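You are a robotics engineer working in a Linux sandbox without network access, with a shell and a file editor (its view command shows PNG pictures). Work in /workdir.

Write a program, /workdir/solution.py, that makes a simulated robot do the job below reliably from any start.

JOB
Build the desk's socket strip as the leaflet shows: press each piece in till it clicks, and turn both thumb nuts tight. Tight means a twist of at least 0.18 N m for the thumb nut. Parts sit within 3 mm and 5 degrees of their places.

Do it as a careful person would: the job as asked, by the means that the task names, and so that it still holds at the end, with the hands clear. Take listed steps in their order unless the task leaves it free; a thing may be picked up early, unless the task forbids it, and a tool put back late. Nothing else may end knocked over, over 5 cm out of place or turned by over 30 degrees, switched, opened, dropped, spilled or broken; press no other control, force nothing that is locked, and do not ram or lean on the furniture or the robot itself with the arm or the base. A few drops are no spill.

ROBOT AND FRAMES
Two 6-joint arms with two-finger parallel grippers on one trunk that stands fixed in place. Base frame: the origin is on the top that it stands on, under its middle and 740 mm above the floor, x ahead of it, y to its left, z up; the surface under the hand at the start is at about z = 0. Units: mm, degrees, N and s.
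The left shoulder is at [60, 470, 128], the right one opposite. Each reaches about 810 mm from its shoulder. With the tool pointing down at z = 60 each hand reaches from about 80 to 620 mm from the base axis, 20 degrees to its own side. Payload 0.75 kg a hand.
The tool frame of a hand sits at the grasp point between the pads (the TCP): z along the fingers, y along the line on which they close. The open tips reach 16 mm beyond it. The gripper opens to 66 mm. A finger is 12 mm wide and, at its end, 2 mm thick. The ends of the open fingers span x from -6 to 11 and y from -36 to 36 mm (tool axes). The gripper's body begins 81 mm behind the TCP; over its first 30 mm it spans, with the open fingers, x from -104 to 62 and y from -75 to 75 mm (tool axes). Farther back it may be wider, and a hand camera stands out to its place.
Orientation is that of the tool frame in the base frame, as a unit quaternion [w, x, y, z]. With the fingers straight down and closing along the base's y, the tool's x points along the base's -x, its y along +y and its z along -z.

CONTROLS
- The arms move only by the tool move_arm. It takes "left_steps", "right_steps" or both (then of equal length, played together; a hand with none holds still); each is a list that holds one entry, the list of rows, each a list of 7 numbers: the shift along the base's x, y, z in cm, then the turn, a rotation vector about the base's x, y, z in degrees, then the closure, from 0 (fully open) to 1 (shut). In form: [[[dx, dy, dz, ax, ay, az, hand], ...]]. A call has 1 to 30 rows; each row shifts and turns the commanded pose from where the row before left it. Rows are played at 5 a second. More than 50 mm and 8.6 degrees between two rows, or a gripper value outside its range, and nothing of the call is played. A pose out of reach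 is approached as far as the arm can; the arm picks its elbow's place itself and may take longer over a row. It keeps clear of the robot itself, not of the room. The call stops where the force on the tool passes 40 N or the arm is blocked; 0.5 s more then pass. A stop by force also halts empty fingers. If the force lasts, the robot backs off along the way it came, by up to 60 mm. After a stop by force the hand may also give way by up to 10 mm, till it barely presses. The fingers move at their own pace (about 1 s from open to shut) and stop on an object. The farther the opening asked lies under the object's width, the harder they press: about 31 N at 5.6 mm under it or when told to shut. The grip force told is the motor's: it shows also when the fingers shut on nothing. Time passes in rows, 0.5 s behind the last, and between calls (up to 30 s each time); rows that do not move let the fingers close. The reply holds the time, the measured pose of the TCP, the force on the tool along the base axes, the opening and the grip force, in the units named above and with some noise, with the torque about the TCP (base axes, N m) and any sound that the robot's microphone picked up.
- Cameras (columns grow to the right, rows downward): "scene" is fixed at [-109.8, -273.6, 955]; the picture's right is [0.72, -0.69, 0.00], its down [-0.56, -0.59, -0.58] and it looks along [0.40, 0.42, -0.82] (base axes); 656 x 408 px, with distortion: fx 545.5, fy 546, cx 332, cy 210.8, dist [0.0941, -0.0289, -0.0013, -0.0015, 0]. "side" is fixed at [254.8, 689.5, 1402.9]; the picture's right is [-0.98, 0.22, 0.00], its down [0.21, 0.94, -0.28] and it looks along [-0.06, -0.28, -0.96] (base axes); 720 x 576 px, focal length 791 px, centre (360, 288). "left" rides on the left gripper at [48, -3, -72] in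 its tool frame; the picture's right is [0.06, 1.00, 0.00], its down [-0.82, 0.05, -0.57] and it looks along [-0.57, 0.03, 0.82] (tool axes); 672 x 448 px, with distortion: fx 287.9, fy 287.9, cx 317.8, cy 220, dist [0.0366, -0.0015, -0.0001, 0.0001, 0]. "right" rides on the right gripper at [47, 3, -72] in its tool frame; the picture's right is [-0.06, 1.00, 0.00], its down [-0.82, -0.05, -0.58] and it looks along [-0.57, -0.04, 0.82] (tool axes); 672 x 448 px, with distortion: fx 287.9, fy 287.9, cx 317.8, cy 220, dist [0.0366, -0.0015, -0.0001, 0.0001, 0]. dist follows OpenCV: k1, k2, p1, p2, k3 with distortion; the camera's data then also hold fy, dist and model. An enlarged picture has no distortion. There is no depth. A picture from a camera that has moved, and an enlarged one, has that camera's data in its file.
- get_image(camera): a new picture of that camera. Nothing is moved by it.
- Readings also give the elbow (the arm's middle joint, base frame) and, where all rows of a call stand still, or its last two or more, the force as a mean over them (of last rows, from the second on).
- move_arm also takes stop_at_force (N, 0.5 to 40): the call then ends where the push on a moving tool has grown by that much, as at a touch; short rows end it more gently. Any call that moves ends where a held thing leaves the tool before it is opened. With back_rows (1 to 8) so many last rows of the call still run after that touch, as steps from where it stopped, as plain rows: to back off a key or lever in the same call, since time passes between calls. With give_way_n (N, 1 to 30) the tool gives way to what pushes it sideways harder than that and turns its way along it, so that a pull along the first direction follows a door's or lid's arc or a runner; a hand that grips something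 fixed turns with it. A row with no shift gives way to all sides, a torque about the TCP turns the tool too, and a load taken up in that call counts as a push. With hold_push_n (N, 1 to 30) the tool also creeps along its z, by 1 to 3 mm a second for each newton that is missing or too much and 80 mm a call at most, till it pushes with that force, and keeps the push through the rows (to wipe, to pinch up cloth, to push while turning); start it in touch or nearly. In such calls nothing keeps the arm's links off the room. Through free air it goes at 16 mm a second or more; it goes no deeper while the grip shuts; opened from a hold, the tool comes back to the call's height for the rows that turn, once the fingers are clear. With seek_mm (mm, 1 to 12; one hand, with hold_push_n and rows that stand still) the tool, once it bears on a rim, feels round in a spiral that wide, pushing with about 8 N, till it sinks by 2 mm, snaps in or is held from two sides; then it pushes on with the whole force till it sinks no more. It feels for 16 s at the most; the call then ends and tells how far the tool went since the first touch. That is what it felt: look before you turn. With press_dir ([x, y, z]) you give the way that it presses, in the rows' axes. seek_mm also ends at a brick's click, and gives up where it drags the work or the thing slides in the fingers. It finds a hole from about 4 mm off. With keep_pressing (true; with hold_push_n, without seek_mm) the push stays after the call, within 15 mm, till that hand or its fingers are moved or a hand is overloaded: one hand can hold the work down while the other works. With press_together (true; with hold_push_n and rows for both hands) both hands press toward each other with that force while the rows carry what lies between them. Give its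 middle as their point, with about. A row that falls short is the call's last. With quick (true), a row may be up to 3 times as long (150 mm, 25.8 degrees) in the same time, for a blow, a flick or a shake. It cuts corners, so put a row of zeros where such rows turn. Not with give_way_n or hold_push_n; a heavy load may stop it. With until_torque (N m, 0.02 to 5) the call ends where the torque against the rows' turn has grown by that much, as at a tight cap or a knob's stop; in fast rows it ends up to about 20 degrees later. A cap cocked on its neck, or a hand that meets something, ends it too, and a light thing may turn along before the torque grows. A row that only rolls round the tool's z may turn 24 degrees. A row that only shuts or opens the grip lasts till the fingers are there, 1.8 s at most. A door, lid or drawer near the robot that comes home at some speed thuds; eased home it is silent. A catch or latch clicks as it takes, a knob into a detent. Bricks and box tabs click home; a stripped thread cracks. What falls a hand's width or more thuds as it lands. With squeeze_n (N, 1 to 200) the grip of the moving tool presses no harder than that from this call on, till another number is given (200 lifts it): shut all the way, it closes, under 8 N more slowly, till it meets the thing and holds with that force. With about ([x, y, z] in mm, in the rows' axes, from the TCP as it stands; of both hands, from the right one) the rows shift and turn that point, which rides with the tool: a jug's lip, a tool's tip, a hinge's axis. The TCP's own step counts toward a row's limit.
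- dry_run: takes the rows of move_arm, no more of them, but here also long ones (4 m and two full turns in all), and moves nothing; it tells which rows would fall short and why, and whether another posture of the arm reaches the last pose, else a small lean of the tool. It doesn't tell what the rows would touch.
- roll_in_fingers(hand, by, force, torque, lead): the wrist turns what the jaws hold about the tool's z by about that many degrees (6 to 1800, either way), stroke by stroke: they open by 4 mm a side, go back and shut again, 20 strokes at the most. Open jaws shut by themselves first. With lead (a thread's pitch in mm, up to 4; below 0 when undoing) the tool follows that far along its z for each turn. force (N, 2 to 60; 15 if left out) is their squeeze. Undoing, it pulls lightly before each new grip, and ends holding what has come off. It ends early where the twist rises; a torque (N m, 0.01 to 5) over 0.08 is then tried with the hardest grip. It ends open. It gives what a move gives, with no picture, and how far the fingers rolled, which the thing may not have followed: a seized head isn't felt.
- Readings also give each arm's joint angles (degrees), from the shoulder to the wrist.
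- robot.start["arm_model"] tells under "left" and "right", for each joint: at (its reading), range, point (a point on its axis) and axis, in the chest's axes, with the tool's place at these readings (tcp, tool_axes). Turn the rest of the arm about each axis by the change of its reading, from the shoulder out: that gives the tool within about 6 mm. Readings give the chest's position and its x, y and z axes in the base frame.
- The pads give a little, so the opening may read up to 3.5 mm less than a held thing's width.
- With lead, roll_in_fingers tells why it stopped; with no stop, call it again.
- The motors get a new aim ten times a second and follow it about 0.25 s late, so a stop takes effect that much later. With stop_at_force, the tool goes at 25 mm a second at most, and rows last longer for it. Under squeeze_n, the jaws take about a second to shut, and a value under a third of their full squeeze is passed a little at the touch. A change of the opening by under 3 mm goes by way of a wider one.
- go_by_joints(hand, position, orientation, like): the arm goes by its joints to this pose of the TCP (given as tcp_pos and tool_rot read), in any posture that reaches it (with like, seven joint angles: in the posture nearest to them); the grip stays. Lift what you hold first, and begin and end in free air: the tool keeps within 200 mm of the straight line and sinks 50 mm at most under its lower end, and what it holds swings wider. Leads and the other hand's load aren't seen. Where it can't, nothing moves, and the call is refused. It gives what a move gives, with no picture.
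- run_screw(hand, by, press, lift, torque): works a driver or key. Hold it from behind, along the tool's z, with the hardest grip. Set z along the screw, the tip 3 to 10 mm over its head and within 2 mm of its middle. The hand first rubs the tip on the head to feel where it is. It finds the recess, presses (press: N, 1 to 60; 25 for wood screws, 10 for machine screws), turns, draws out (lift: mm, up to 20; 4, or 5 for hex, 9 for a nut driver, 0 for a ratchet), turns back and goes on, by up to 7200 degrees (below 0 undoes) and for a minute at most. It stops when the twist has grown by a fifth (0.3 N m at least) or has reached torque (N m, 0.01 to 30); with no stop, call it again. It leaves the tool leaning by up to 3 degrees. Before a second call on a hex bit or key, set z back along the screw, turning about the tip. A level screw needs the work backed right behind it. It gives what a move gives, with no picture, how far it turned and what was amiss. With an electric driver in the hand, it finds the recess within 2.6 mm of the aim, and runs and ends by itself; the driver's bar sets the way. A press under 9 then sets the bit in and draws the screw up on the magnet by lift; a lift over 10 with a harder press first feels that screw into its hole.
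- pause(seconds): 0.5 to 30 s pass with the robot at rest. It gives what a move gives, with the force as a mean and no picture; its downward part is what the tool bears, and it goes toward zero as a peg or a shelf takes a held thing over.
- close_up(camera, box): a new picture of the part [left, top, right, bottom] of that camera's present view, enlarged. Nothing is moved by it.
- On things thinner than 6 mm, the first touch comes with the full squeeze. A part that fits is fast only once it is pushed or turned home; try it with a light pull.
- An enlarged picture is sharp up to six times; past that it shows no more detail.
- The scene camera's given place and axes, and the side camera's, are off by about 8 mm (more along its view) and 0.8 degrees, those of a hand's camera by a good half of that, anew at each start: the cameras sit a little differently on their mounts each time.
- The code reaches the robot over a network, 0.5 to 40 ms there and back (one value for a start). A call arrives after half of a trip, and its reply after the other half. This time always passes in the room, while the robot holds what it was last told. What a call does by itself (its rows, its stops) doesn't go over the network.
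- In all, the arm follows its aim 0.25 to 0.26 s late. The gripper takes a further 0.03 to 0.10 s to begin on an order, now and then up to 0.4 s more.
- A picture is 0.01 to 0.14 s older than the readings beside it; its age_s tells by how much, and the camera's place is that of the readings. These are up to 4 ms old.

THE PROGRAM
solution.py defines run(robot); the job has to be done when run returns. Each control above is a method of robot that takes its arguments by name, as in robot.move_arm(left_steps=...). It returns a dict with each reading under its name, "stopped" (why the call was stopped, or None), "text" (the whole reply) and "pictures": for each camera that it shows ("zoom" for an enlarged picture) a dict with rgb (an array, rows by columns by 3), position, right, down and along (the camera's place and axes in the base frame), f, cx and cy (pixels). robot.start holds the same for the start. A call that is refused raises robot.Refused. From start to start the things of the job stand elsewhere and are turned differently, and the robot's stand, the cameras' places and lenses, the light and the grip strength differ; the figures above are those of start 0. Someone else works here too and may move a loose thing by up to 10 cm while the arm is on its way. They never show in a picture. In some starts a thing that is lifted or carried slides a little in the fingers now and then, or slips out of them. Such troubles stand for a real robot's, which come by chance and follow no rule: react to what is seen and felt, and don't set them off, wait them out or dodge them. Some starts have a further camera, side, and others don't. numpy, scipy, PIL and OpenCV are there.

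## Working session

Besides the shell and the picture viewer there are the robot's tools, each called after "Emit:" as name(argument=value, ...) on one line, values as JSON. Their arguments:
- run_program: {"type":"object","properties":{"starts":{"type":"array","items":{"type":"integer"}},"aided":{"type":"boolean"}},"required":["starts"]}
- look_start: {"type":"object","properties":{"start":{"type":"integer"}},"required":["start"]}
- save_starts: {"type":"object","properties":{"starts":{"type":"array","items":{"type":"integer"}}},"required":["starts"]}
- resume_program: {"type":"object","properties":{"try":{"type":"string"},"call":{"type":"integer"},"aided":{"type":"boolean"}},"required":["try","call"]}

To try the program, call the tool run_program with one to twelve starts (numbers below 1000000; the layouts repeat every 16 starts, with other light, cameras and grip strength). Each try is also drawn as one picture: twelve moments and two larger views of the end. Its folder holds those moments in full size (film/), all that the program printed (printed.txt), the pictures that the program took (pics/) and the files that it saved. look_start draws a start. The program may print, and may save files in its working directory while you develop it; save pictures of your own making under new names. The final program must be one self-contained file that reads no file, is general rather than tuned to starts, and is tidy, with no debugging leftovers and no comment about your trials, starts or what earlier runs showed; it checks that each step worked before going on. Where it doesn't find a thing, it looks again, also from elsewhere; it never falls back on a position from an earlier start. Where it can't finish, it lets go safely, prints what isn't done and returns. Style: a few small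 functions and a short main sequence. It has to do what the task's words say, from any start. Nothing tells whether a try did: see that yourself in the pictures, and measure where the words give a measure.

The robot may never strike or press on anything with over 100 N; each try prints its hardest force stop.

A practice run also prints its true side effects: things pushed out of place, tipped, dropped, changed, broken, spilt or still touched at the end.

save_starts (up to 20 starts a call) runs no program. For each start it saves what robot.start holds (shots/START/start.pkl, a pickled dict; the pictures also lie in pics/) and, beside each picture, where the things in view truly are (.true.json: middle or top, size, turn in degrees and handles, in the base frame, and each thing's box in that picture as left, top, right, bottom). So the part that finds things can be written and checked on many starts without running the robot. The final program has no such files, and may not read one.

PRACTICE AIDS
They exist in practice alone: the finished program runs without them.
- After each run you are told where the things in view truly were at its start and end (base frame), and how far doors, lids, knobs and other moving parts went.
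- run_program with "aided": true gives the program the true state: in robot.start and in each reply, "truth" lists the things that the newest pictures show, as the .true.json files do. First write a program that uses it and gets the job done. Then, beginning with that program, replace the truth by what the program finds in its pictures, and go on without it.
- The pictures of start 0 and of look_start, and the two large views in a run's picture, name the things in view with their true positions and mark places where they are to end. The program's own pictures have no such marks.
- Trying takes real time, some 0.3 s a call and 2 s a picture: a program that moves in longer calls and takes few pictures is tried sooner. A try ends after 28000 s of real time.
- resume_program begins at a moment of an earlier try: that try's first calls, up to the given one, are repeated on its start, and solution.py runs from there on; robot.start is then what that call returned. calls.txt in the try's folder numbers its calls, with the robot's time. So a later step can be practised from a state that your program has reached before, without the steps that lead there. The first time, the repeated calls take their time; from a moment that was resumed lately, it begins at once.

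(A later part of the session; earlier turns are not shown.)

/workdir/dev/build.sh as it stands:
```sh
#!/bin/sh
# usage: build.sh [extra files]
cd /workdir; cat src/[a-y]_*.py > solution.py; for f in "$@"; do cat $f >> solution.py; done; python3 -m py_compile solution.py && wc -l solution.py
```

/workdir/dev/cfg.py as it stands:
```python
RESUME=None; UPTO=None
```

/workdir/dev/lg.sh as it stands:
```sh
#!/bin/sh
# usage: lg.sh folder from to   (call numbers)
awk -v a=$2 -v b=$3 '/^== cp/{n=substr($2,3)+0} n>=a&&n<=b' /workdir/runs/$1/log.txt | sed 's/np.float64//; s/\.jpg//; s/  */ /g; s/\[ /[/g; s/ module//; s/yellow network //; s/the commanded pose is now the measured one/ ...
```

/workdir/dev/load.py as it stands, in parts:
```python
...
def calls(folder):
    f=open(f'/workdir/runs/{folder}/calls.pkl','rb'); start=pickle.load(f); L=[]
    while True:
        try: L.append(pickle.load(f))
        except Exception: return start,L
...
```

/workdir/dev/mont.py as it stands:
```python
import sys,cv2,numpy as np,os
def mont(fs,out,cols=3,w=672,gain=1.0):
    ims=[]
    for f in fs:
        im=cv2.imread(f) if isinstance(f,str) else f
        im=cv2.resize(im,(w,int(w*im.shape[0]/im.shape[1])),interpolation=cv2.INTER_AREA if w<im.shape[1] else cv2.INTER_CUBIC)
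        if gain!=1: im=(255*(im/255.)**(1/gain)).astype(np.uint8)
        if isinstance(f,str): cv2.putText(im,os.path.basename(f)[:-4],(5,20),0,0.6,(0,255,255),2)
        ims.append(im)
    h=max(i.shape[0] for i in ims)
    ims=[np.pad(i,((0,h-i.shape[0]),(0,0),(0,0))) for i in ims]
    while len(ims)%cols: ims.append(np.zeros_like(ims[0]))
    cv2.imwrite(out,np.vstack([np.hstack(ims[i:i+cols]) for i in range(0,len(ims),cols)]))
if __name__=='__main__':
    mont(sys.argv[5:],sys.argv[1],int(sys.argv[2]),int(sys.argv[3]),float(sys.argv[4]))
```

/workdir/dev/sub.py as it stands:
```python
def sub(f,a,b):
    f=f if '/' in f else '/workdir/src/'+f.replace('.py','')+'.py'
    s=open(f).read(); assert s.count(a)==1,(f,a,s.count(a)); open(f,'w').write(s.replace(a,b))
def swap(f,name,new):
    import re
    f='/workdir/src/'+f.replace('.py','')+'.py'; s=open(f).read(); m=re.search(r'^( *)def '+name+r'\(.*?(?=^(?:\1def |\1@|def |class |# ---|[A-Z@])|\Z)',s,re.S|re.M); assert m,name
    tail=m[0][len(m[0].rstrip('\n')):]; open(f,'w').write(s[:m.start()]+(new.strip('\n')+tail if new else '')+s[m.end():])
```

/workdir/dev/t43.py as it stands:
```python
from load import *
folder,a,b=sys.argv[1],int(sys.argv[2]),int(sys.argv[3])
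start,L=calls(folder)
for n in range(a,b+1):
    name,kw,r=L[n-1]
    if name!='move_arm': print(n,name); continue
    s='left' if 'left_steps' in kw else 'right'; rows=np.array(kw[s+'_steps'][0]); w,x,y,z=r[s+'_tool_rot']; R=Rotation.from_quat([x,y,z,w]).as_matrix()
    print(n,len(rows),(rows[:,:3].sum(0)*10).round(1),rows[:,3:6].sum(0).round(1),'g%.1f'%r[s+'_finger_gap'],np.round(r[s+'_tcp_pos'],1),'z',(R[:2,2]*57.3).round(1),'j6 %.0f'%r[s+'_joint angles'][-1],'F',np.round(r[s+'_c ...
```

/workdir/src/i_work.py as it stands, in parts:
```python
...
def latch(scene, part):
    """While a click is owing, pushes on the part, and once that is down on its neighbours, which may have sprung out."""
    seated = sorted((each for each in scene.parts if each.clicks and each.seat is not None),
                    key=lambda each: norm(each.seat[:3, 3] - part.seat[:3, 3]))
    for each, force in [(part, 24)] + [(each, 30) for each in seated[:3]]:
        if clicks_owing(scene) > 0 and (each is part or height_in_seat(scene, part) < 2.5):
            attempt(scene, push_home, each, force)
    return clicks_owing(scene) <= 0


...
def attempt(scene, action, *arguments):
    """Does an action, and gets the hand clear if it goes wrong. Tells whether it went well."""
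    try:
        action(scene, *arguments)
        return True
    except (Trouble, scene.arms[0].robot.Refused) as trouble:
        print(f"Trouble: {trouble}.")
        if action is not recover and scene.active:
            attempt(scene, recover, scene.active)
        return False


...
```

Emit:
run_program(starts=[105,106,107,108,110,111,117,118,120,125,136,141])

```text
start 105: the program ran to its end; ended at 1275 s after 864 calls; force stops 0; side effects: none; picture: runs/039_start105/film.png
truly, at the start (base frame, mm): socket trough middle [308.0, 97.0, 26.0], turned -92.0 degrees; face frame middle [397.0, 102.0, 8.0], turned -87.0 degrees; black switch module middle [164.0, 98.0, 19.0], turned -90.0 degrees; grey fuse module middle [318.0, 353.0, 17.0], turned 17.0 degrees; white socket module middle [370.0, 450.0, 17.0], turned 178.0 degrees; red socket module middle [109.0, 305.0, 17.0], turned 51.0 degrees; green charging module middle [488.0, 482.0, 17.0], turned -94.0 degrees; blue network module middle [277.0, 446.0, 17.0], turned 34.0 degrees; thumb nut middle [96.0, -28.0, 8.0], turned -143.0 degrees; yellow network insert middle [461.0, -28.0, 15.0], turned -78.0 degrees; thumb nut middle [568.0, -164.0, 8.0], turned 147.0 degrees; yellow network insert middle [498.0, 11.0, 15.0], turned 45.0 degrees; white charger middle [202.0, -232.0, 12.0], turned -73.0 degrees; black charger middle [301.0, -228.0, 12.0], turned 3.0 degrees; orange fuse carrier middle [348.0, -275.0, 15.0], turned -22.0 degrees; blue label bottle middle [420.0, -428.0, 67.0], turned -90.0 degrees
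truly, at the end (base frame, mm): socket trough middle [303.0, 88.0, 26.0], turned -93.0 degrees; face frame middle [303.0, 89.0, 32.0], turned -93.0 degrees; black switch module middle [309.0, 210.0, 27.0], turned -93.0 degrees; grey fuse module middle [307.0, 161.0, 25.0], turned -93.0 degrees; white socket module middle [304.0, 112.0, 25.0], turned 87.0 degrees; red socket module middle [302.0, 64.0, 25.0], turned -93.0 degrees; green charging module middle [300.0, 15.0, 25.0], turned 87.0 degrees; blue network module middle [297.0, -34.0, 25.0], turned 87.0 degrees; thumb nut middle [311.0, 256.0, 48.0], turned 48.0 degrees; yellow network insert middle [298.0, -23.0, 41.0], turned -93.0 degrees; thumb nut middle [295.0, -80.0, 48.0], turned -134.0 degrees; yellow network insert middle [297.0, -45.0, 41.0], turned -94.0 degrees; white charger middle [304.0, 112.0, 52.0], turned 87.0 degrees; black charger middle [302.0, 64.0, 58.0], turned 87.0 degrees; orange fuse carrier middle [307.0, 161.0, 41.0], turned -142.0 degrees; red label bottle middle [330.0, -428.0, 67.0], turned -90.0 degrees
Trouble: the fingers did not get down around the yellow network insert.
The socket strip is built.

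start 106: the simulator could not run this start; take another

start 107: the program ran to its end; ended at 1205 s after 790 calls; force stops 0; side effects: none; picture: runs/039_start107/film.png
truly, at the start (base frame, mm): socket trough middle [276.0, 184.0, 26.0], turned -89.0 degrees; face frame middle [405.0, 220.0, 8.0], turned -90.0 degrees; black switch module middle [469.0, 582.0, 19.0], turned 160.0 degrees; grey fuse module middle [460.0, 476.0, 17.0], turned -107.0 degrees; white socket module middle [318.0, 471.0, 17.0], turned -18.0 degrees; red socket module middle [205.0, 439.0, 17.0], turned -13.0 degrees; green charging module middle [486.0, 363.0, 17.0], turned -177.0 degrees; blue network module middle [232.0, 557.0, 17.0], turned -71.0 degrees; thumb nut middle [353.0, -130.0, 8.0], turned 140.0 degrees; yellow network insert middle [480.0, -80.0, 15.0], turned -174.0 degrees; thumb nut middle [341.0, 188.0, 8.0], turned -64.0 degrees; yellow network insert middle [164.0, 34.0, 15.0], turned -47.0 degrees; white charger middle [480.0, 181.0, 12.0], turned 163.0 degrees; black charger middle [159.0, 212.0, 12.0], turned 141.0 degrees; orange fuse carrier middle [295.0, -115.0, 15.0], turned 45.0 degrees; red spray head middle [251.0, -240.0, 37.0], turned -90.0 degrees
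truly, at the end (base frame, mm): socket trough middle [271.0, 180.0, 26.0], turned -91.0 degrees; face frame middle [271.0, 181.0, 32.0], turned -91.0 degrees; black switch module middle [273.0, 302.0, 28.0], turned 89.0 degrees; grey fuse module middle [272.0, 253.0, 25.0], turned 179.0 degrees; white socket module middle [271.0, 205.0, 25.0], turned -91.0 degrees; red socket module middle [271.0, 155.0, 25.0], turned -91.0 degrees; green charging module middle [270.0, 106.0, 25.0], turned -91.0 degrees; blue network module middle [269.0, 57.0, 25.0], turned 89.0 degrees; thumb nut middle [268.0, 12.0, 48.0], turned 7.0 degrees; yellow network insert middle [268.0, 46.0, 41.0], turned -91.0 degrees; thumb nut middle [274.0, 348.0, 48.0], turned 162.0 degrees; yellow network insert middle [269.0, 68.0, 41.0], turned -91.0 degrees; white charger middle [272.0, 205.0, 52.0], turned -91.0 degrees; black charger middle [270.0, 156.0, 57.0], turned 89.0 degrees; orange fuse carrier middle [272.0, 253.0, 41.0], turned -26.0 degrees; red label bottle middle [330.0, -328.0, 67.0], turned -90.0 degrees
Trouble: the green charging module is not where it was.
The socket strip is built.

start 108: the simulator could not run this start; take another

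start 110: the program ran to its end; ended at 1426 s after 921 calls; force stops 0; side effects: none; picture: runs/039_start110/film.png
truly, at the start (base frame, mm): socket trough middle [330.0, 134.0, 26.0], turned 92.0 degrees; face frame middle [405.0, 170.0, 8.0], turned -90.0 degrees; black switch module middle [486.0, 361.0, 19.0], turned 69.0 degrees; grey fuse module middle [147.0, 270.0, 17.0], turned 95.0 degrees; white socket module middle [591.0, 433.0, 17.0], turned 5.0 degrees; red socket module middle [264.0, 392.0, 17.0], turned -22.0 degrees; green charging module middle [194.0, 138.0, 17.0], turned -42.0 degrees; blue network module middle [345.0, 413.0, 17.0], turned -42.0 degrees; thumb nut middle [184.0, -156.0, 8.0], turned 125.0 degrees; yellow network insert middle [357.0, -148.0, 15.0], turned -172.0 degrees; thumb nut middle [543.0, -110.0, 8.0], turned 150.0 degrees; yellow network insert middle [433.0, -167.0, 15.0], turned -60.0 degrees; white charger middle [164.0, 29.0, 12.0], turned -125.0 degrees; black charger middle [527.0, -238.0, 12.0], turned -60.0 degrees; orange fuse carrier middle [639.0, -83.0, 15.0], turned -139.0 degrees; red spray head middle [251.0, -290.0, 37.0], turned -90.0 degrees
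truly, at the end (base frame, mm): socket trough middle [326.0, 128.0, 26.0], turned 90.0 degrees; face frame middle [326.0, 128.0, 32.0], turned -90.0 degrees; black switch module middle [326.0, 5.0, 27.0], turned -90.0 degrees; grey fuse module middle [326.0, 54.0, 25.0], turned 90.0 degrees; white socket module middle [326.0, 103.0, 25.0], turned 90.0 degrees; red socket module middle [326.0, 152.0, 25.0], turned -90.0 degrees; green charging module middle [326.0, 201.0, 25.0], turned -90.0 degrees; blue network module middle [326.0, 250.0, 25.0], turned -90.0 degrees; thumb nut middle [326.0, -40.0, 48.0], turned 165.0 degrees; yellow network insert middle [326.0, 261.0, 41.0], turned 89.0 degrees; thumb nut middle [326.0, 296.0, 48.0], turned -43.0 degrees; yellow network insert middle [326.0, 239.0, 41.0], turned -91.0 degrees; white charger middle [326.0, 104.0, 52.0], turned 90.0 degrees; black charger middle [326.0, 152.0, 57.0], turned 90.0 degrees; orange fuse carrier middle [326.0, 54.0, 41.0], turned -44.0 degrees; red label bottle middle [330.0, -378.0, 67.0], turned -90.0 degrees
Trouble: the fingers did not get down around the orange fuse carrier.
The socket strip is built.

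start 111: the program ran to its end; ended at 1276 s after 845 calls; force stops 0; side effects: none; picture: runs/039_start111/film.png
truly, at the start (base frame, mm): socket trough middle [298.0, 114.0, 26.0], turned -85.0 degrees; face frame middle [402.0, 103.0, 8.0], turned -90.0 degrees; black switch module middle [200.0, 221.0, 19.0], turned -149.0 degrees; grey fuse module middle [120.0, 304.0, 17.0], turned -41.0 degrees; white socket module middle [319.0, 355.0, 17.0], turned 30.0 degrees; red socket module middle [345.0, 479.0, 17.0], turned 110.0 degrees; green charging module middle [473.0, 388.0, 17.0], turned -93.0 degrees; blue network module middle [239.0, 445.0, 17.0], turned -148.0 degrees; thumb nut middle [215.0, -135.0, 8.0], turned -158.0 degrees; yellow network insert middle [201.0, -185.0, 15.0], turned -79.0 degrees; thumb nut middle [307.0, -210.0, 8.0], turned -88.0 degrees; yellow network insert middle [465.0, 96.0, 15.0], turned -95.0 degrees; white charger middle [162.0, -247.0, 12.0], turned -47.0 degrees; black charger middle [534.0, -237.0, 12.0], turned 33.0 degrees; orange fuse carrier middle [468.0, -206.0, 15.0], turned 61.0 degrees; red spray head middle [251.0, -340.0, 37.0], turned -90.0 degrees
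truly, at the end (base frame, mm): socket trough middle [296.0, 112.0, 26.0], turned -86.0 degrees; face frame middle [296.0, 112.0, 32.0], turned 93.0 degrees; black switch module middle [288.0, 234.0, 27.0], turned -86.0 degrees; grey fuse module middle [291.0, 185.0, 25.0], turned -87.0 degrees; white socket module middle [294.0, 136.0, 25.0], turned -87.0 degrees; red socket module middle [297.0, 87.0, 25.0], turned 93.0 degrees; green charging module middle [300.0, 38.0, 25.0], turned -86.0 degrees; blue network module middle [303.0, -11.0, 25.0], turned -87.0 degrees; thumb nut middle [306.0, -56.0, 48.0], turned 104.0 degrees; yellow network insert middle [304.0, -22.0, 41.0], turned -87.0 degrees; thumb nut middle [285.0, 279.0, 48.0], turned 151.0 degrees; yellow network insert middle [303.0, 0.0, 41.0], turned 93.0 degrees; white charger middle [294.0, 137.0, 52.0], turned 93.0 degrees; black charger middle [297.0, 87.0, 57.0], turned 93.0 degrees; orange fuse carrier middle [291.0, 185.0, 41.0], turned 177.0 degrees; red label bottle middle [330.0, -428.0, 67.0], turned -90.0 degrees
Trouble: the face frame does not sit in the fingers as it should.
The socket strip is built.

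start 117: the program ran to its end; ended at 1267 s after 838 calls; force stops 0; side effects: none; picture: runs/039_start117/film.png
truly, at the start (base frame, mm): socket trough middle [209.0, 21.0, 26.0], turned 95.0 degrees; face frame middle [390.0, 79.0, 8.0], turned -87.0 degrees; black switch module middle [213.0, 366.0, 19.0], turned 68.0 degrees; grey fuse module middle [135.0, 308.0, 17.0], turned -113.0 degrees; white socket module middle [402.0, 330.0, 17.0], turned -33.0 degrees; red socket module middle [300.0, 303.0, 17.0], turned 176.0 degrees; green charging module middle [470.0, 6.0, 17.0], turned -2.0 degrees; blue network module middle [484.0, 376.0, 17.0], turned 132.0 degrees; thumb nut middle [173.0, -204.0, 8.0], turned 108.0 degrees; yellow network insert middle [249.0, -244.0, 15.0], turned 136.0 degrees; thumb nut middle [301.0, -197.0, 8.0], turned -11.0 degrees; yellow network insert middle [467.0, -60.0, 15.0], turned 164.0 degrees; white charger middle [302.0, 60.0, 12.0], turned 128.0 degrees; black charger middle [631.0, -188.0, 12.0], turned -35.0 degrees; orange fuse carrier middle [493.0, 183.0, 15.0], turned 32.0 degrees; blue spray head middle [341.0, -340.0, 37.0], turned -90.0 degrees
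truly, at the end (base frame, mm): socket trough middle [205.0, 16.0, 26.0], turned 94.0 degrees; face frame middle [205.0, 17.0, 32.0], turned -86.0 degrees; black switch module middle [214.0, -106.0, 28.0], turned -85.0 degrees; grey fuse module middle [211.0, -57.0, 25.0], turned 4.0 degrees; white socket module middle [207.0, -8.0, 25.0], turned -86.0 degrees; red socket module middle [203.0, 41.0, 25.0], turned 94.0 degrees; green charging module middle [199.0, 90.0, 25.0], turned 94.0 degrees; blue network module middle [195.0, 139.0, 25.0], turned 95.0 degrees; thumb nut middle [218.0, -151.0, 48.0], turned 170.0 degrees; yellow network insert middle [196.0, 128.0, 41.0], turned -86.0 degrees; thumb nut middle [192.0, 184.0, 48.0], turned -26.0 degrees; yellow network insert middle [195.0, 150.0, 41.0], turned -86.0 degrees; white charger middle [207.0, -9.0, 52.0], turned -86.0 degrees; black charger middle [203.0, 40.0, 57.0], turned -86.0 degrees; orange fuse carrier middle [211.0, -57.0, 42.0], turned -30.0 degrees; red label bottle middle [330.0, -428.0, 67.0], turned -90.0 degrees
The socket strip is built.

start 118: the simulator could not run this start; take another

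start 120: the program ran to its end; ended at 1344 s after 848 calls; force stops 0; side effects: none; picture: runs/039_start120/film.png
truly, at the start (base frame, mm): socket trough middle [296.0, 101.0, 26.0], turned -90.0 degrees; face frame middle [384.0, 129.0, 8.0], turned -86.0 degrees; black switch module middle [480.0, 314.0, 19.0], turned -158.0 degrees; grey fuse module middle [99.0, 310.0, 17.0], turned 100.0 degrees; white socket module middle [613.0, 409.0, 17.0], turned -28.0 degrees; red socket module middle [217.0, 499.0, 17.0], turned -164.0 degrees; green charging module middle [419.0, 403.0, 17.0], turned 163.0 degrees; blue network module middle [294.0, 414.0, 17.0], turned 139.0 degrees; thumb nut middle [505.0, -164.0, 8.0], turned -151.0 degrees; yellow network insert middle [466.0, 166.0, 15.0], turned 162.0 degrees; thumb nut middle [114.0, 30.0, 8.0], turned -126.0 degrees; yellow network insert middle [173.0, -60.0, 15.0], turned 173.0 degrees; white charger middle [359.0, -205.0, 12.0], turned -136.0 degrees; black charger middle [118.0, -243.0, 12.0], turned -160.0 degrees; orange fuse carrier middle [418.0, -156.0, 23.0], turned -32.0 degrees; blue label bottle middle [420.0, -428.0, 67.0], turned -90.0 degrees
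truly, at the end (base frame, mm): socket trough middle [287.0, 98.0, 26.0], turned -91.0 degrees; face frame middle [288.0, 98.0, 32.0], turned -91.0 degrees; black switch module middle [289.0, 220.0, 27.0], turned 90.0 degrees; grey fuse module middle [288.0, 171.0, 25.0], turned 89.0 degrees; white socket module middle [288.0, 122.0, 25.0], turned -91.0 degrees; red socket module middle [287.0, 73.0, 25.0], turned 90.0 degrees; green charging module middle [286.0, 24.0, 25.0], turned 89.0 degrees; blue network module middle [286.0, -25.0, 25.0], turned 90.0 degrees; thumb nut middle [285.0, -70.0, 48.0], turned 78.0 degrees; yellow network insert middle [286.0, -14.0, 41.0], turned -90.0 degrees; thumb nut middle [289.0, 266.0, 48.0], turned 50.0 degrees; yellow network insert middle [286.0, -36.0, 42.0], turned 91.0 degrees; white charger middle [287.0, 122.0, 52.0], turned 89.0 degrees; black charger middle [287.0, 73.0, 57.0], turned 90.0 degrees; orange fuse carrier middle [288.0, 171.0, 41.0], turned 84.0 degrees; red label bottle middle [330.0, -428.0, 67.0], turned -90.0 degrees
Trouble: the left arm was stopped: stopped in row 5 (left hand): the held thing left the tool; the commanded pose is now the measured one.
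Trouble: the orange fuse carrier is not where it was.
The socket strip is built.

start 125: the program ran to its end; ended at 1342 s after 867 calls; force stops 0; side effects: none; picture: runs/039_start125/film.png
truly, at the start (base frame, mm): socket trough middle [176.0, 131.0, 26.0], turned -75.0 degrees; face frame middle [403.0, 129.0, 8.0], turned -91.0 degrees; black switch module middle [479.0, 292.0, 19.0], turned -76.0 degrees; grey fuse module middle [577.0, 387.0, 17.0], turned -46.0 degrees; white socket module middle [321.0, 198.0, 17.0], turned 16.0 degrees; red socket module middle [339.0, 405.0, 17.0], turned -169.0 degrees; green charging module middle [482.0, 125.0, 17.0], turned -101.0 degrees; blue network module middle [434.0, 424.0, 17.0], turned -126.0 degrees; thumb nut middle [210.0, -104.0, 8.0], turned -114.0 degrees; yellow network insert middle [301.0, -28.0, 15.0], turned 131.0 degrees; thumb nut middle [115.0, -141.0, 8.0], turned -45.0 degrees; yellow network insert middle [509.0, -69.0, 15.0], turned 165.0 degrees; white charger middle [560.0, -163.0, 12.0], turned -88.0 degrees; black charger middle [308.0, -231.0, 12.0], turned -119.0 degrees; orange fuse carrier middle [329.0, 13.0, 15.0], turned -86.0 degrees; leaflet middle [629.0, 120.0, 133.0], turned -90.0 degrees
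truly, at the end (base frame, mm): socket trough middle [169.0, 135.0, 26.0], turned -76.0 degrees; face frame middle [169.0, 135.0, 32.0], turned -76.0 degrees; black switch module middle [140.0, 254.0, 27.0], turned 104.0 degrees; grey fuse module middle [152.0, 206.0, 25.0], turned 103.0 degrees; white socket module middle [163.0, 159.0, 26.0], turned -77.0 degrees; red socket module middle [175.0, 111.0, 25.0], turned 104.0 degrees; green charging module middle [187.0, 64.0, 26.0], turned 104.0 degrees; blue network module middle [198.0, 16.0, 25.0], turned 104.0 degrees; thumb nut middle [129.0, 298.0, 48.0], turned 118.0 degrees; yellow network insert middle [196.0, 26.0, 41.0], turned 104.0 degrees; thumb nut middle [209.0, -29.0, 48.0], turned -16.0 degrees; yellow network insert middle [201.0, 5.0, 41.0], turned -76.0 degrees; white charger middle [163.0, 159.0, 53.0], turned -76.0 degrees; black charger middle [175.0, 111.0, 58.0], turned -76.0 degrees; orange fuse carrier middle [152.0, 206.0, 41.0], turned 45.0 degrees; red label bottle middle [330.0, -428.0, 67.0], turned -90.0 degrees
Trouble: the fingers did not get down around the yellow network insert.
Trouble: the fingers did not get down around the yellow network insert.
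Trouble: the fingers did not get down around the yellow network insert.
The socket strip is built.

start 136: the program ran to its end; ended at 1234 s after 839 calls; force stops 0; side effects: none; picture: runs/039_start136/film.png
truly, at the start (base frame, mm): socket trough middle [296.0, 101.0, 26.0], turned -90.0 degrees; face frame middle [384.0, 129.0, 8.0], turned -86.0 degrees; black switch module middle [480.0, 314.0, 19.0], turned -158.0 degrees; grey fuse module middle [99.0, 310.0, 17.0], turned 100.0 degrees; white socket module middle [613.0, 409.0, 17.0], turned -28.0 degrees; red socket module middle [217.0, 499.0, 17.0], turned -164.0 degrees; green charging module middle [419.0, 403.0, 17.0], turned 163.0 degrees; blue network module middle [294.0, 414.0, 17.0], turned 139.0 degrees; thumb nut middle [505.0, -164.0, 8.0], turned -151.0 degrees; yellow network insert middle [466.0, 166.0, 15.0], turned 162.0 degrees; thumb nut middle [114.0, 30.0, 8.0], turned -126.0 degrees; yellow network insert middle [173.0, -60.0, 15.0], turned 173.0 degrees; white charger middle [359.0, -205.0, 12.0], turned -136.0 degrees; black charger middle [118.0, -243.0, 12.0], turned -160.0 degrees; orange fuse carrier middle [418.0, -156.0, 23.0], turned -32.0 degrees; leaflet middle [629.0, 120.0, 133.0], turned -90.0 degrees
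truly, at the end (base frame, mm): socket trough middle [293.0, 101.0, 26.0], turned -91.0 degrees; face frame middle [293.0, 101.0, 32.0], turned -91.0 degrees; black switch module middle [295.0, 224.0, 27.0], turned -91.0 degrees; grey fuse module middle [294.0, 175.0, 25.0], turned 89.0 degrees; white socket module middle [293.0, 126.0, 25.0], turned -91.0 degrees; red socket module middle [292.0, 77.0, 25.0], turned -91.0 degrees; green charging module middle [292.0, 28.0, 25.0], turned 89.0 degrees; blue network module middle [291.0, -21.0, 25.0], turned 89.0 degrees; thumb nut middle [290.0, -67.0, 48.0], turned 42.0 degrees; yellow network insert middle [291.0, -10.0, 41.0], turned -91.0 degrees; thumb nut middle [295.0, 269.0, 48.0], turned -99.0 degrees; yellow network insert middle [291.0, -32.0, 41.0], turned 89.0 degrees; white charger middle [293.0, 125.0, 52.0], turned 89.0 degrees; black charger middle [292.0, 76.0, 57.0], turned 89.0 degrees; orange fuse carrier middle [294.0, 175.0, 41.0], turned 112.0 degrees; red label bottle middle [330.0, -428.0, 67.0], turned -90.0 degrees
The socket strip is built.

start 141: the program ran to its end; ended at 1292 s after 839 calls; force stops 0; side effects: none; picture: runs/039_start141/film.png
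truly, at the start (base frame, mm): socket trough middle [176.0, 131.0, 26.0], turned -75.0 degrees; face frame middle [403.0, 129.0, 8.0], turned -91.0 degrees; black switch module middle [478.0, 292.0, 19.0], turned -76.0 degrees; grey fuse module middle [577.0, 387.0, 17.0], turned -46.0 degrees; white socket module middle [321.0, 198.0, 17.0], turned 16.0 degrees; red socket module middle [339.0, 405.0, 17.0], turned -169.0 degrees; green charging module middle [482.0, 125.0, 17.0], turned -101.0 degrees; blue network module middle [434.0, 424.0, 17.0], turned -126.0 degrees; thumb nut middle [210.0, -104.0, 8.0], turned -114.0 degrees; yellow network insert middle [301.0, -28.0, 15.0], turned 131.0 degrees; thumb nut middle [115.0, -141.0, 8.0], turned -45.0 degrees; yellow network insert middle [509.0, -68.0, 15.0], turned 165.0 degrees; white charger middle [560.0, -163.0, 12.0], turned -88.0 degrees; black charger middle [308.0, -230.0, 12.0], turned -119.0 degrees; orange fuse carrier middle [329.0, 13.0, 15.0], turned -86.0 degrees; blue spray head middle [341.0, -340.0, 37.0], turned -90.0 degrees
truly, at the end (base frame, mm): socket trough middle [169.0, 123.0, 26.0], turned -77.0 degrees; face frame middle [169.0, 124.0, 32.0], turned -77.0 degrees; black switch module middle [141.0, 243.0, 27.0], turned 103.0 degrees; grey fuse module middle [152.0, 195.0, 25.0], turned 103.0 degrees; white socket module middle [163.0, 147.0, 25.0], turned -77.0 degrees; red socket module middle [174.0, 99.0, 25.0], turned 103.0 degrees; green charging module middle [186.0, 52.0, 25.0], turned 103.0 degrees; blue network module middle [197.0, 4.0, 25.0], turned 103.0 degrees; thumb nut middle [207.0, -40.0, 48.0], turned -179.0 degrees; yellow network insert middle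 [199.0, -7.0, 41.0], turned -77.0 degrees; thumb nut middle [131.0, 287.0, 48.0], turned -33.0 degrees; yellow network insert middle [194.0, 15.0, 41.0], turned -77.0 degrees; white charger middle [163.0, 147.0, 52.0], turned -77.0 degrees; black charger middle [175.0, 99.0, 57.0], turned -77.0 degrees; orange fuse carrier middle [152.0, 195.0, 41.0], turned 29.0 degrees; red label bottle middle [330.0, -428.0, 67.0], turned -90.0 degrees
The socket strip is built.
```

```bash
cd /workdir; cp -r src dev/src_v8; grep -n '!!' runs/039_*/log.txt | cut -c1-120; cd dev; for a in "039_start105" "039_start110" "039_start125" "038_start103"; do for n in $(grep 'did not get down' ../runs/$a/log.txt | sed 's/.*#\([0-9]*\) .*/\1/' | head -2); do echo $a $n; python3 t43.py $a $((n-7)) $n | cut -c1-110; done; done
```

```text
runs/039_start105/log.txt:463:!! #621 Trouble('the fingers did not get down around the yellow network insert')
runs/039_start107/log.txt:150:!! #207 Trouble('the green charging module is not where it was')
runs/039_start110/log.txt:572:!! #758 Trouble('the fingers did not get down around the orange fuse carrier')
runs/039_start120/log.txt:29:!! #41 Trouble('the left arm was stopped: stopped in row 5 (left hand): the held thing left
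runs/039_start120/log.txt:520:!! #678 Trouble('the orange fuse carrier is not where it was')
runs/039_start125/log.txt:500:!! #650 Trouble('the fingers did not get down around the yellow network insert')
runs/039_start125/log.txt:508:!! #659 Trouble('the fingers did not get down around the yellow network insert')
runs/039_start125/log.txt:517:!! #670 Trouble('the fingers did not get down around the yellow network insert')
039_start105 621
614 5 [-0.6 -0.6 55.4] [ 1.  -0.3 -0.3] g22.6 [305.  -18.3 101.8] z [11.4 -1.9] j6 66 F [-1 -1 -3] T [ 0.03 -0
615 close_up
616 13 [192.9  28.7 -38.1] [ 2.1 -7.4 46.3] g30.6 [498.5  13.   81.6] z [14.2 12.2] j6 -0 F [-1 -1  0] T [-0.0
617 close_up
618 6 [ -1.8   1.9 -46.6] [ 0.1 -1.8  0.3] g30.6 [497.4  12.7  29.7] z [15.5 12.2] j6 1 F [3 3 0] T [-0.02  0.
619 close_up
620 1 [0.6 1.5 0. ] [ 0.6 -0.2 -0.4] g30.6 [497.4  13.6  28.5] z [15.6 12.3] j6 1 F [0 0 0] T [-0.03  0.06 -0.
621 1 [0.6 0.6 0. ] [ 0.4 -0.1 -0.4] g30.6 [497.2  14.3  26.4] z [15.6 12.6] j6 2 F [4 4 1] T [-0.04  0.06 -0.
039_start110 758
751 close_up
752 1 [-0.   0.2 -4. ] [0.1 0.  0.9] g29.7 [636.9 -84.6  40.3] z [21.9 30.2] j6 -37 F [-1  0  1] T [-0.04  0.0
753 1 [ 1.3 -1.5 -3. ] [ 0.1  0.1 -0.1] g29.7 [636.4 -84.6  37.2] z [21.7 30.3] j6 -38 F [-1  0  1] T [-0.12  
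754 1 [ 1.8 -1.5  0. ] [ 0.1  0.  -0.4] g29.7 [638.  -87.4  33.3] z [21.5 30.3] j6 -38 F [-5 -3  0] T [ 0.01 -
755 1 [0.2 1.2 0. ] [-0.2 -0.5  0.1] g29.7 [639.3 -88.2  33.2] z [21.9 29.9] j6 -37 F [-4 -3  0] T [-0.01  0.0
756 1 [-1.1  2.   0. ] [ 0.1 -0.3  0.5] g29.7 [639.1 -87.2  32.8] z [21.8 30. ] j6 -37 F [-6 -4  0] T [ 0.05  
757 1 [-0.9  1.1  0. ] [ 0.2 -0.2  0.1] g29.7 [639.5 -85.   34.3] z [21.9 30.6] j6 -38 F [0 1 0] T [-0.07  0.0
758 1 [-1.2 -1.2  0. ] [-0.3  0.3 -0.4] g29.7 [637.8 -86.1  26.8] z [22. 30.] j6 -38 F [4 1 0] T [-0.01  0.11 
039_start125 650
643 close_up
644 6 [  3.2   2.7 -45.8] [-0.9  0.1 -1.6] g31.3 [510.3 -63.5  41.1] z [19.  -3.7] j6 64 F [1 1 2] T [-0.04  0
645 close_up
646 1 [-2.2 -2.  -4. ] [0.1 0.1 0.6] g31.3 [507.  -66.2  25.9] z [18.4 -4.2] j6 64 F [3 3 0] T [-0.09  0.04 -0
647 1 [1.  0.5 0. ] [ 0.7 -0.6  0.1] g31.3 [506.9 -65.8  21.3] z [18.6 -3.8] j6 64 F [3 3 0] T [-0.09  0.05 -0
648 1 [1.  0.1 0. ] [ 0.4 -0.4 -0.3] g30.9 [506.9 -65.8  19.9] z [18.9 -3.7] j6 65 F [2 3 4] T [-0.03  0.12  0
649 1 [1. 0. 0.] [ 0.2 -0.1  0. ] g31.3 [506.9 -65.9  19.9] z [18.8 -3.5] j6 65 F [-1  0  1] T [-0.05  0.03  0
650 1 [1.  0.1 0. ] [ 0.1 -0.2 -0. ] g31.4 [508.3 -66.3  21.3] z [19.  -3.3] j6 65 F [-1 -1  0] T [0.02 0.03 0
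039_start125 659
652 5 [ 0.8  2.6 71.6] [ 2.  -1.4  0.3] g31.4 [511.1 -62.3  77.2] z [19.7 -2.2] j6 62 F [ 1  1 -2] T [ 0.04 -0
653 30 [ -5.9  -3.8 -22.6] [-46.3  14.9 164.8] g31.4 [505.7 -63.9  82.4] z [ 9.5 -1.2] j6 -114 F [-5 -5 -1] T 
654 6 [-0.5 -0.1  0.2] [-1.5  0.6  8.9] g31.4 [506.2 -64.   81.5] z [ 8.7 -1.3] j6 -124 F [-4 -4 -1] T [ 0.02 
655 close_up
656 5 [ -5.    2.  -42.7] [ 1.2 -0.7  0.2] g31.4 [501.  -65.1  27.9] z [ 8.8 -0.7] j6 -122 F [4 4 1] T [-0.06 
657 close_up
658 1 [0.2 1.7 0. ] [ 1.  -0.9  0.1] g31.3 [500.  -64.7  18.7] z [ 9.  -0.6] j6 -122 F [6 4 2] T [-0.06  0.09 
659 1 [1.1 1.2 0. ] [ 0.9 -0.6  0.1] g31.6 [500.6 -63.   18.7] z [9.4 0. ] j6 -122 F [5 6 1] T [-0.08  0.06  0
038_start103 591
584 23 [   3.3 -175.6  -66.1] [   9.6  -10.2 -104.5] g29.6 [449.6  23.1  81.9] z [ 7.1 -3.5] j6 -134 F [-5  6 
585 close_up
586 5 [  1.3  -2.3 -42.2] [-0.1  0.9  5.6] g29.6 [451.6  20.2  45. ] z [ 6.9 -3.3] j6 -129 F [2 0 1] T [ 0.04 
587 close_up
588 1 [-1.2  0.4 -4. ] [0.  0.1 1.1] g29.6 [451.5  20.9  40.8] z [ 6.8 -3. ] j6 -128 F [ 1 -1  1] T [ 0.03  0.
589 1 [-1.1 -0.3 -4. ] [-0.1 -0.   0.1] g29.6 [449.9  21.7  30.7] z [ 6.6 -2.7] j6 -127 F [ 2 -1  0] T [0.03 0
590 1 [ 0.4 -1.   0. ] [-0.2 -0.3 -0.4] g29.6 [449.4  22.3  24. ] z [ 6.5 -2.6] j6 -127 F [ 2 -3  0] T [0.07 0
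591 1 [ 0.9 -1.5  0. ] [-0.4 -0.4 -0.1] g29.6 [449.7  20.6  26.3] z [ 6.8 -3. ] j6 -127 F [-1  0  0] T [0.05 0
```

```bash
cd /workdir; n=$(grep -m1 ' recover ' runs/039_start111/log.txt | sed 's/.*#\([0-9]*\) .*/\1/'); dev/lg.sh 039_start111 $((n-35)) $((n+25)) 130 | head -50; dev/lg.sh 039_start120 670 700 120 | head -20
```

```text
== cp226 cpu=20 blue network
 height_in_seat #226 t=329.2 blue network [304.3 -8. 24.1] yaw 95 tilt 0
 f227_79 trough s0.71 c1.00 sh0.11 m2.9 [0.1 -0.6 2.1 1.1 -0.1 -0.1]
 f227_80 blue network s0.78 c0.82 sh0.78 m4.3 [-0. 2. -0.6 -1. -0.4 0. ]
 -> ('sits', 'blue network', (-0.6), array([-2. , 0.1, -0.6, 0.3, -1. , 0. ]))
== cp227 cpu=20 face frame
 fetch #227 t=329.2 face frame [395.2 102.9 8.1] yaw 89 tilt 0
 f229_81 face frame s1.00 c1.00 sh0.60 m11.1 [3.6 1.4 1.4 -0.4 -0.1 0.1]
 f229_82 insert s0.59 c0.83 sh0.80 m2.8 [-2. -2.6 0. -0.1 0.2 7. ]
 f229_83 insert s0.72 c0.75 sh0.91 m3.5 [-1.5 -1.8 -1.3 -0.2 0.3 5. ]
 f231_84 face frame s0.96 c1.00 sh0.60 m10.4 [0.2 0.9 0.1 0.1 -0.1 -0. ]
 -> [('left', 'width', (58.0), 'gap', 45.4, 'lean', 0)]
== cp237 cpu=20 face frame
 f238_85 face frame s0.27 c0.63 sh0.57 m-3.0 [0.8 0.4 -13.3 9.9 -0.2 0.4]
 f238_86 face frame s0.99 c1.00 sh0.60 m9.9 [0.6 0.9 -39.4 -0.3 -0.3 0.4]
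 recover #238 t=339.6 left
 #239 t: 340.5 | mean force: [1.85, -1.91, -1.39] | finger_gap: 0.1 | stopped in row 2: the held thing left the tool
== cp241 cpu=20 face frame
 search #241 t=343.2 face frame [397.3 102.7 20. ] yaw 89 tilt 0 MISSING
 f247_87 insert s0.96 c0.87 sh1.00 m7.1 [1.5 -3.3 -0.3 -0.4 0. 1.1]
 f247_88 insert s0.69 c0.78 sh1.00 m3.7 [2.3 -4. 1.1 -0.4 0.4 2. ]
 f247_89 insert s0.96 c0.90 sh1.00 m6.6 [7.6 -1.8 1. -0.2 -0.5 -0.8]
 f247_90 insert s0.68 c0.89 sh1.00 m4.2 [5.7 -2.8 2.5 -0.6 -0.7 2.3]
 f247_91 insert s0.74 c0.85 sh1.00 m4.3 [0.6 0.1 -0.3 -0. -0.3 5.6]
 f247_92 insert s0.56 c0.89 sh1.00 m2.6 [1.8 0.9 -1.2 0.3 0.5 9.4]
 find face frame [397.3 104.9 8.1] yaw 90 tilt 0
 study True face frame [397. 105.8 8.1] yaw 90 tilt 0 35.2
== cp255 cpu=32 face frame
 fetch #255 t=379.1 face frame [397. 105.8 8.1] yaw 90 tilt 0
 f257_93 face frame s0.96 c1.00 sh0.60 m10.8 [0.9 -0.8 0.8 -0.2 0.1 0.3]
 f257_94 insert s0.80 c0.84 sh1.00 m4.6 [1.5 0.1 -2. 0.3 0.4 -4.6]
 f257_95 insert s0.48 c0.84 sh1.00 m1.3 [2.6 1.3 -1.8 0.2 0.9 -8.4]
 f259_96 face frame s0.87 c1.00 sh0.61 m9.0 [-0.2 -0.2 0. -0.2 0. -0. ]
 -> [('left', 'width', (58.0), 'gap', 57.5, 'lean', 1)]
== cp674 cpu=74 insert
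 height_in_seat #674 t=1040.4 insert [290.4 -39. 39.9] yaw 91 tilt 1
 f675_227 trough s0.84 c0.90 sh0.29 m9.5 [-0.5 0.9 -0.2 -0.3 -0.4 0.2]
 f675_228 insert s0.92 c0.74 sh0.74 m4.8 [-0. -0.1 -0.1 0.3 0.8 1.5]
 -> ('sits', 'insert', (-0.1), array([0.1, -0. , -0.1, -0.8, 0.3, 1.5]))
== cp675 cpu=74 orange fuse carrier
 fetch #675 t=1040.4 orange fuse carrier [422.4 -163.4 15. ] yaw 6 tilt 0
 f678_229 orange fuse carrier s0.41 c0.92 sh0.95 m0.1 [-0. 9.7 4.5 0.7 0.1 -1. ]
!! #678 Trouble('the orange fuse carrier is not where it was')
 recover #678 t=1052.9 right
== cp680 cpu=77 orange fuse carrier
 search #680 t=1055.5 orange fuse carrier [422.4 -163.4 15. ] yaw 6 tilt 0 MISSING
 f686_230 block s0.92 c0.84 sh1.00 m8.1 [-0.6 -1.1 1.7 -0.4 0.3 -0.6]
 f686_231 white charger s0.66 c0.55 sh1.00 m2.2 [-1.3 0.6 -0.3 0.1 0. -0.7]
 f686_232 white charger s0.31 c0.95 sh1.00 m-0.2 [-4.2 -10.4 0.3 -0.1 0. 0.7]
 f686_233 white charger s0.32 c0.99 sh1.00 m0.1 [-4.8 -11.1 0.4 -0.1 0. 1.2]
 f686_234 white charger s0.26 c0.96 sh1.00 m-0.6 [-4.2 -10.7 0.3 -0.1 0. 0.7]
 f686_235 block s0.89 c0.91 sh0.88 m7.3 [2.6 2.9 2.8 0.5 -0.4 0. ]
 f686_236 white charger s0.71 c1.00 sh1.00 m4.5 [1.8 1. 0.7 -0.1 0.1 0.5]
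 f686_237 white charger s0.53 c1.00 sh1.00 m2.8 [1.6 0.9 0.7 -0.1 0.1 0.3]
```

```bash
cd /workdir/dev; cat > t75.py <<'E'
from load import *
import collections
for f in sorted(sum((glob.glob(f'../runs/{b}_*/calls.pkl') for b in sys.argv[1:]),[])):
    name=f.split('/')[2]; st,L=calls(name); H=collections.Counter(); out=[]; free=[]; seq=[]; fmax=0
    for n,(nm,k,r) in enumerate(L):
        if r.get('heard'): H[str(r['heard'])]+=1
        if nm!='move_arm': continue
        side='left' if 'left_steps' in k else 'right'; rows=np.array(k[side+'_steps'][0]); w,x,y,z=r[side+'_tool_rot']; R=Rotation.from_quat([x,y,z,w]).as_matrix()
        fmax=max(fmax,norm(r[side+'_contact_force']))
        tw=-R[:,2]@r[side+'_wrist_torque']; ang=rows[:,3:6].sum(0)@R[:,2]
        if 'until_torque' in k and not r['stopped']: free.append(tw)
        if abs(ang-2.5)<.05 and abs(rows[:,:3]).max()==0 and rows[0,6]==1: seq.append(tw)
        elif seq:
            out.append('%s free %.2f(%d) max %.2f n%d'%(side[0],np.median(free) if free else -1,len(free),max(seq),len(seq)))
            if max(seq)>=.33: free=[]
            seq=[]
    print(name[4:],dict(H),'F%.0f'%fmax,' | '.join(out))
E
python3 t75.py 038 039
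```

```text
start100 {'snap': 12, 'pop': 1} F35 r free 0.03(8) max 0.33 n16 | r free 0.03(8) max 0.39 n4 | l free 0.04(8) max 0.39 n3
start103 {'snap': 11} F21 l free 0.02(8) max 0.33 n2 | l free 0.03(8) max 0.34 n3
start104 {'snap': 11} F14 l free 0.04(8) max 0.34 n14 | r free 0.06(8) max 0.36 n4
start94 {'snap': 12, 'pop': 1} F15 r free 0.04(6) max 0.24 n16 | r free 0.04(6) max 0.21 n16 | r free 0.04(6) max 0.33 n9 | l free 0.04(8) max 0.34 n5
start96 {'snap': 11} F17 l free 0.06(8) max 0.36 n6 | l free 0.01(8) max 0.35 n7
start97 {'snap': 12, 'pop': 1} F27 r free 0.04(8) max 0.27 n16 | r free 0.04(8) max 0.36 n2 | l free 0.04(8) max 0.27 n16 | l free 0.04(8) max 0.34 n2
start98 {'snap': 11} F14 l free 0.03(8) max 0.34 n4 | l free 0.05(8) max 0.35 n6
start99 {'snap': 11} F11 l free 0.05(8) max 0.34 n6 | l free 0.02(8) max 0.34 n3
start105 {'snap': 11} F26 l free 0.02(8) max 0.38 n6 | r free 0.04(8) max 0.36 n4
start107 {'snap': 11} F25 r free 0.05(8) max 0.34 n4 | l free 0.06(8) max 0.40 n2
start110 {'snap': 11} F26 r free 0.02(9) max 0.33 n4 | l free 0.03(8) max 0.34 n12
start111 {'snap': 12, 'pop': 1} F21 r free 0.03(8) max 0.47 n11 | l free 0.06(8) max 0.33 n3
start117 {'snap': 11} F20 r free 0.06(8) max 0.39 n4 | l free 0.02(8) max 0.36 n6
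start120 {'snap': 12, 'pop': 1} F21 r free 0.05(8) max 0.35 n4 | l free 0.04(8) max 0.34 n4
start125 {'snap': 12, 'pop': 1} F26 r free 0.04(8) max 0.36 n11 | l free 0.03(8) max 0.35 n4
start136 {'snap': 13, 'pop': 2} F28 l free 0.03(8) max 0.36 n14 | r free 0.02(8) max 0.34 n10
start141 {'snap': 12, 'pop': 1} F29 r free 0.05(8) max 0.35 n5 | l free 0.04(8) max 0.36 n5
```

```bash
cd /workdir; for r in 038_start100 038_start94 038_start97 039_start111 039_start120 039_start125 039_start136 039_start141; do echo $r; grep -E "^== cp|heard|^ (press_in|push_home)" runs/$r/log.txt | sed 's/ | mean force.*heard/ heard/; s/ | finger_gap.*heard/ heard/; s/ cpu=[0-9]*//; s/ t=.*//; s/ t: [0-9.]*//' | grep -B3 -A3 pop | cut -c1-70 | tr '\n' ';'; echo; done
```

```text
038_start100
== cp708 yellow network insert; press_in #720;  #723 {'hold_push_n': 5} heard: snap;  #728  heard: pop;== cp728 yellow network insert; push_home #728; push_home #738;
038_start94
== cp689 yellow network insert; press_in #704;  #706 {'hold_push_n': 5} heard: snap;  #711  heard: pop;== cp711 yellow network insert; push_home #711;  #717 {'hold_push_n': 8} heard: snap;
038_start97
== cp640 yellow network insert; press_in #662;  #666 {'hold_push_n': 1} heard: snap;  #668 {'hold_push_n': 1} heard: pop;== cp671 yellow network insert; push_home #671;  #677 {'hold_push_n': 8} heard: snap;
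039_start111
== cp602 yellow network insert; press_in #627;  #630 {'hold_push_n': 5} heard: snap;  #635  heard: pop;== cp636 yellow network insert; push_home #636;  #643 {'hold_push_n': 8} heard: snap;
039_start120
== cp580 yellow network insert; press_in #611;  #615 {'hold_push_n': 5} heard: snap;  #620  heard: pop;== cp621 yellow network insert; push_home #621;  #629 {'hold_push_n': 8} heard: snap;
039_start125
== cp680 yellow network insert; press_in #696;  #700 {'hold_push_n': 5} heard: snap;  #704  heard: pop;== cp705 yellow network insert; push_home #705;  #712 {'hold_push_n': 8} heard: snap;
039_start136
== cp560 yellow network insert; press_in #586;  #589 {'hold_push_n': 5} heard: snap;  #594  heard: pop;== cp595 yellow network insert; push_home #595;  #601  heard: snap;--;== cp614 yellow network insert; press_in #631;  #640 {'hold_push_n': 1} heard: snap;  #642 {'hold_push_n': 1} heard: pop;== cp645 yellow network insert; push_home #645;  #651 {'hold_push_n': 8} heard: snap;
039_start141
== cp576 yellow network insert; press_in #595;  #596 {'hold_push_n': 5} heard: snap;  #601  heard: pop;== cp601 yellow network insert; push_home #601;  #608 {'hold_push_n': 8} heard: snap;
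```

```bash
cd /workdir/dev; python3 - <<'E'
from sub import *
sub('i_work','''and once that is down on its neighbours, which may have sprung out."""''','''and once that is down on the others, which may have sprung out."""''')
sub('i_work','for each in seated[:3]]','for each in seated]')
sub('i_work','except (Trouble, scene.arms[0].robot.Refused) as trouble','except (Trouble, ValueError, scene.arms[0].robot.Refused) as trouble')
E
cd ..; rm -f runs/035_*/calls.pkl runs/038_*/calls.pkl; dev/build.sh dev/dbg.py dev/cfg.py
```

```text
1856 solution.py
```

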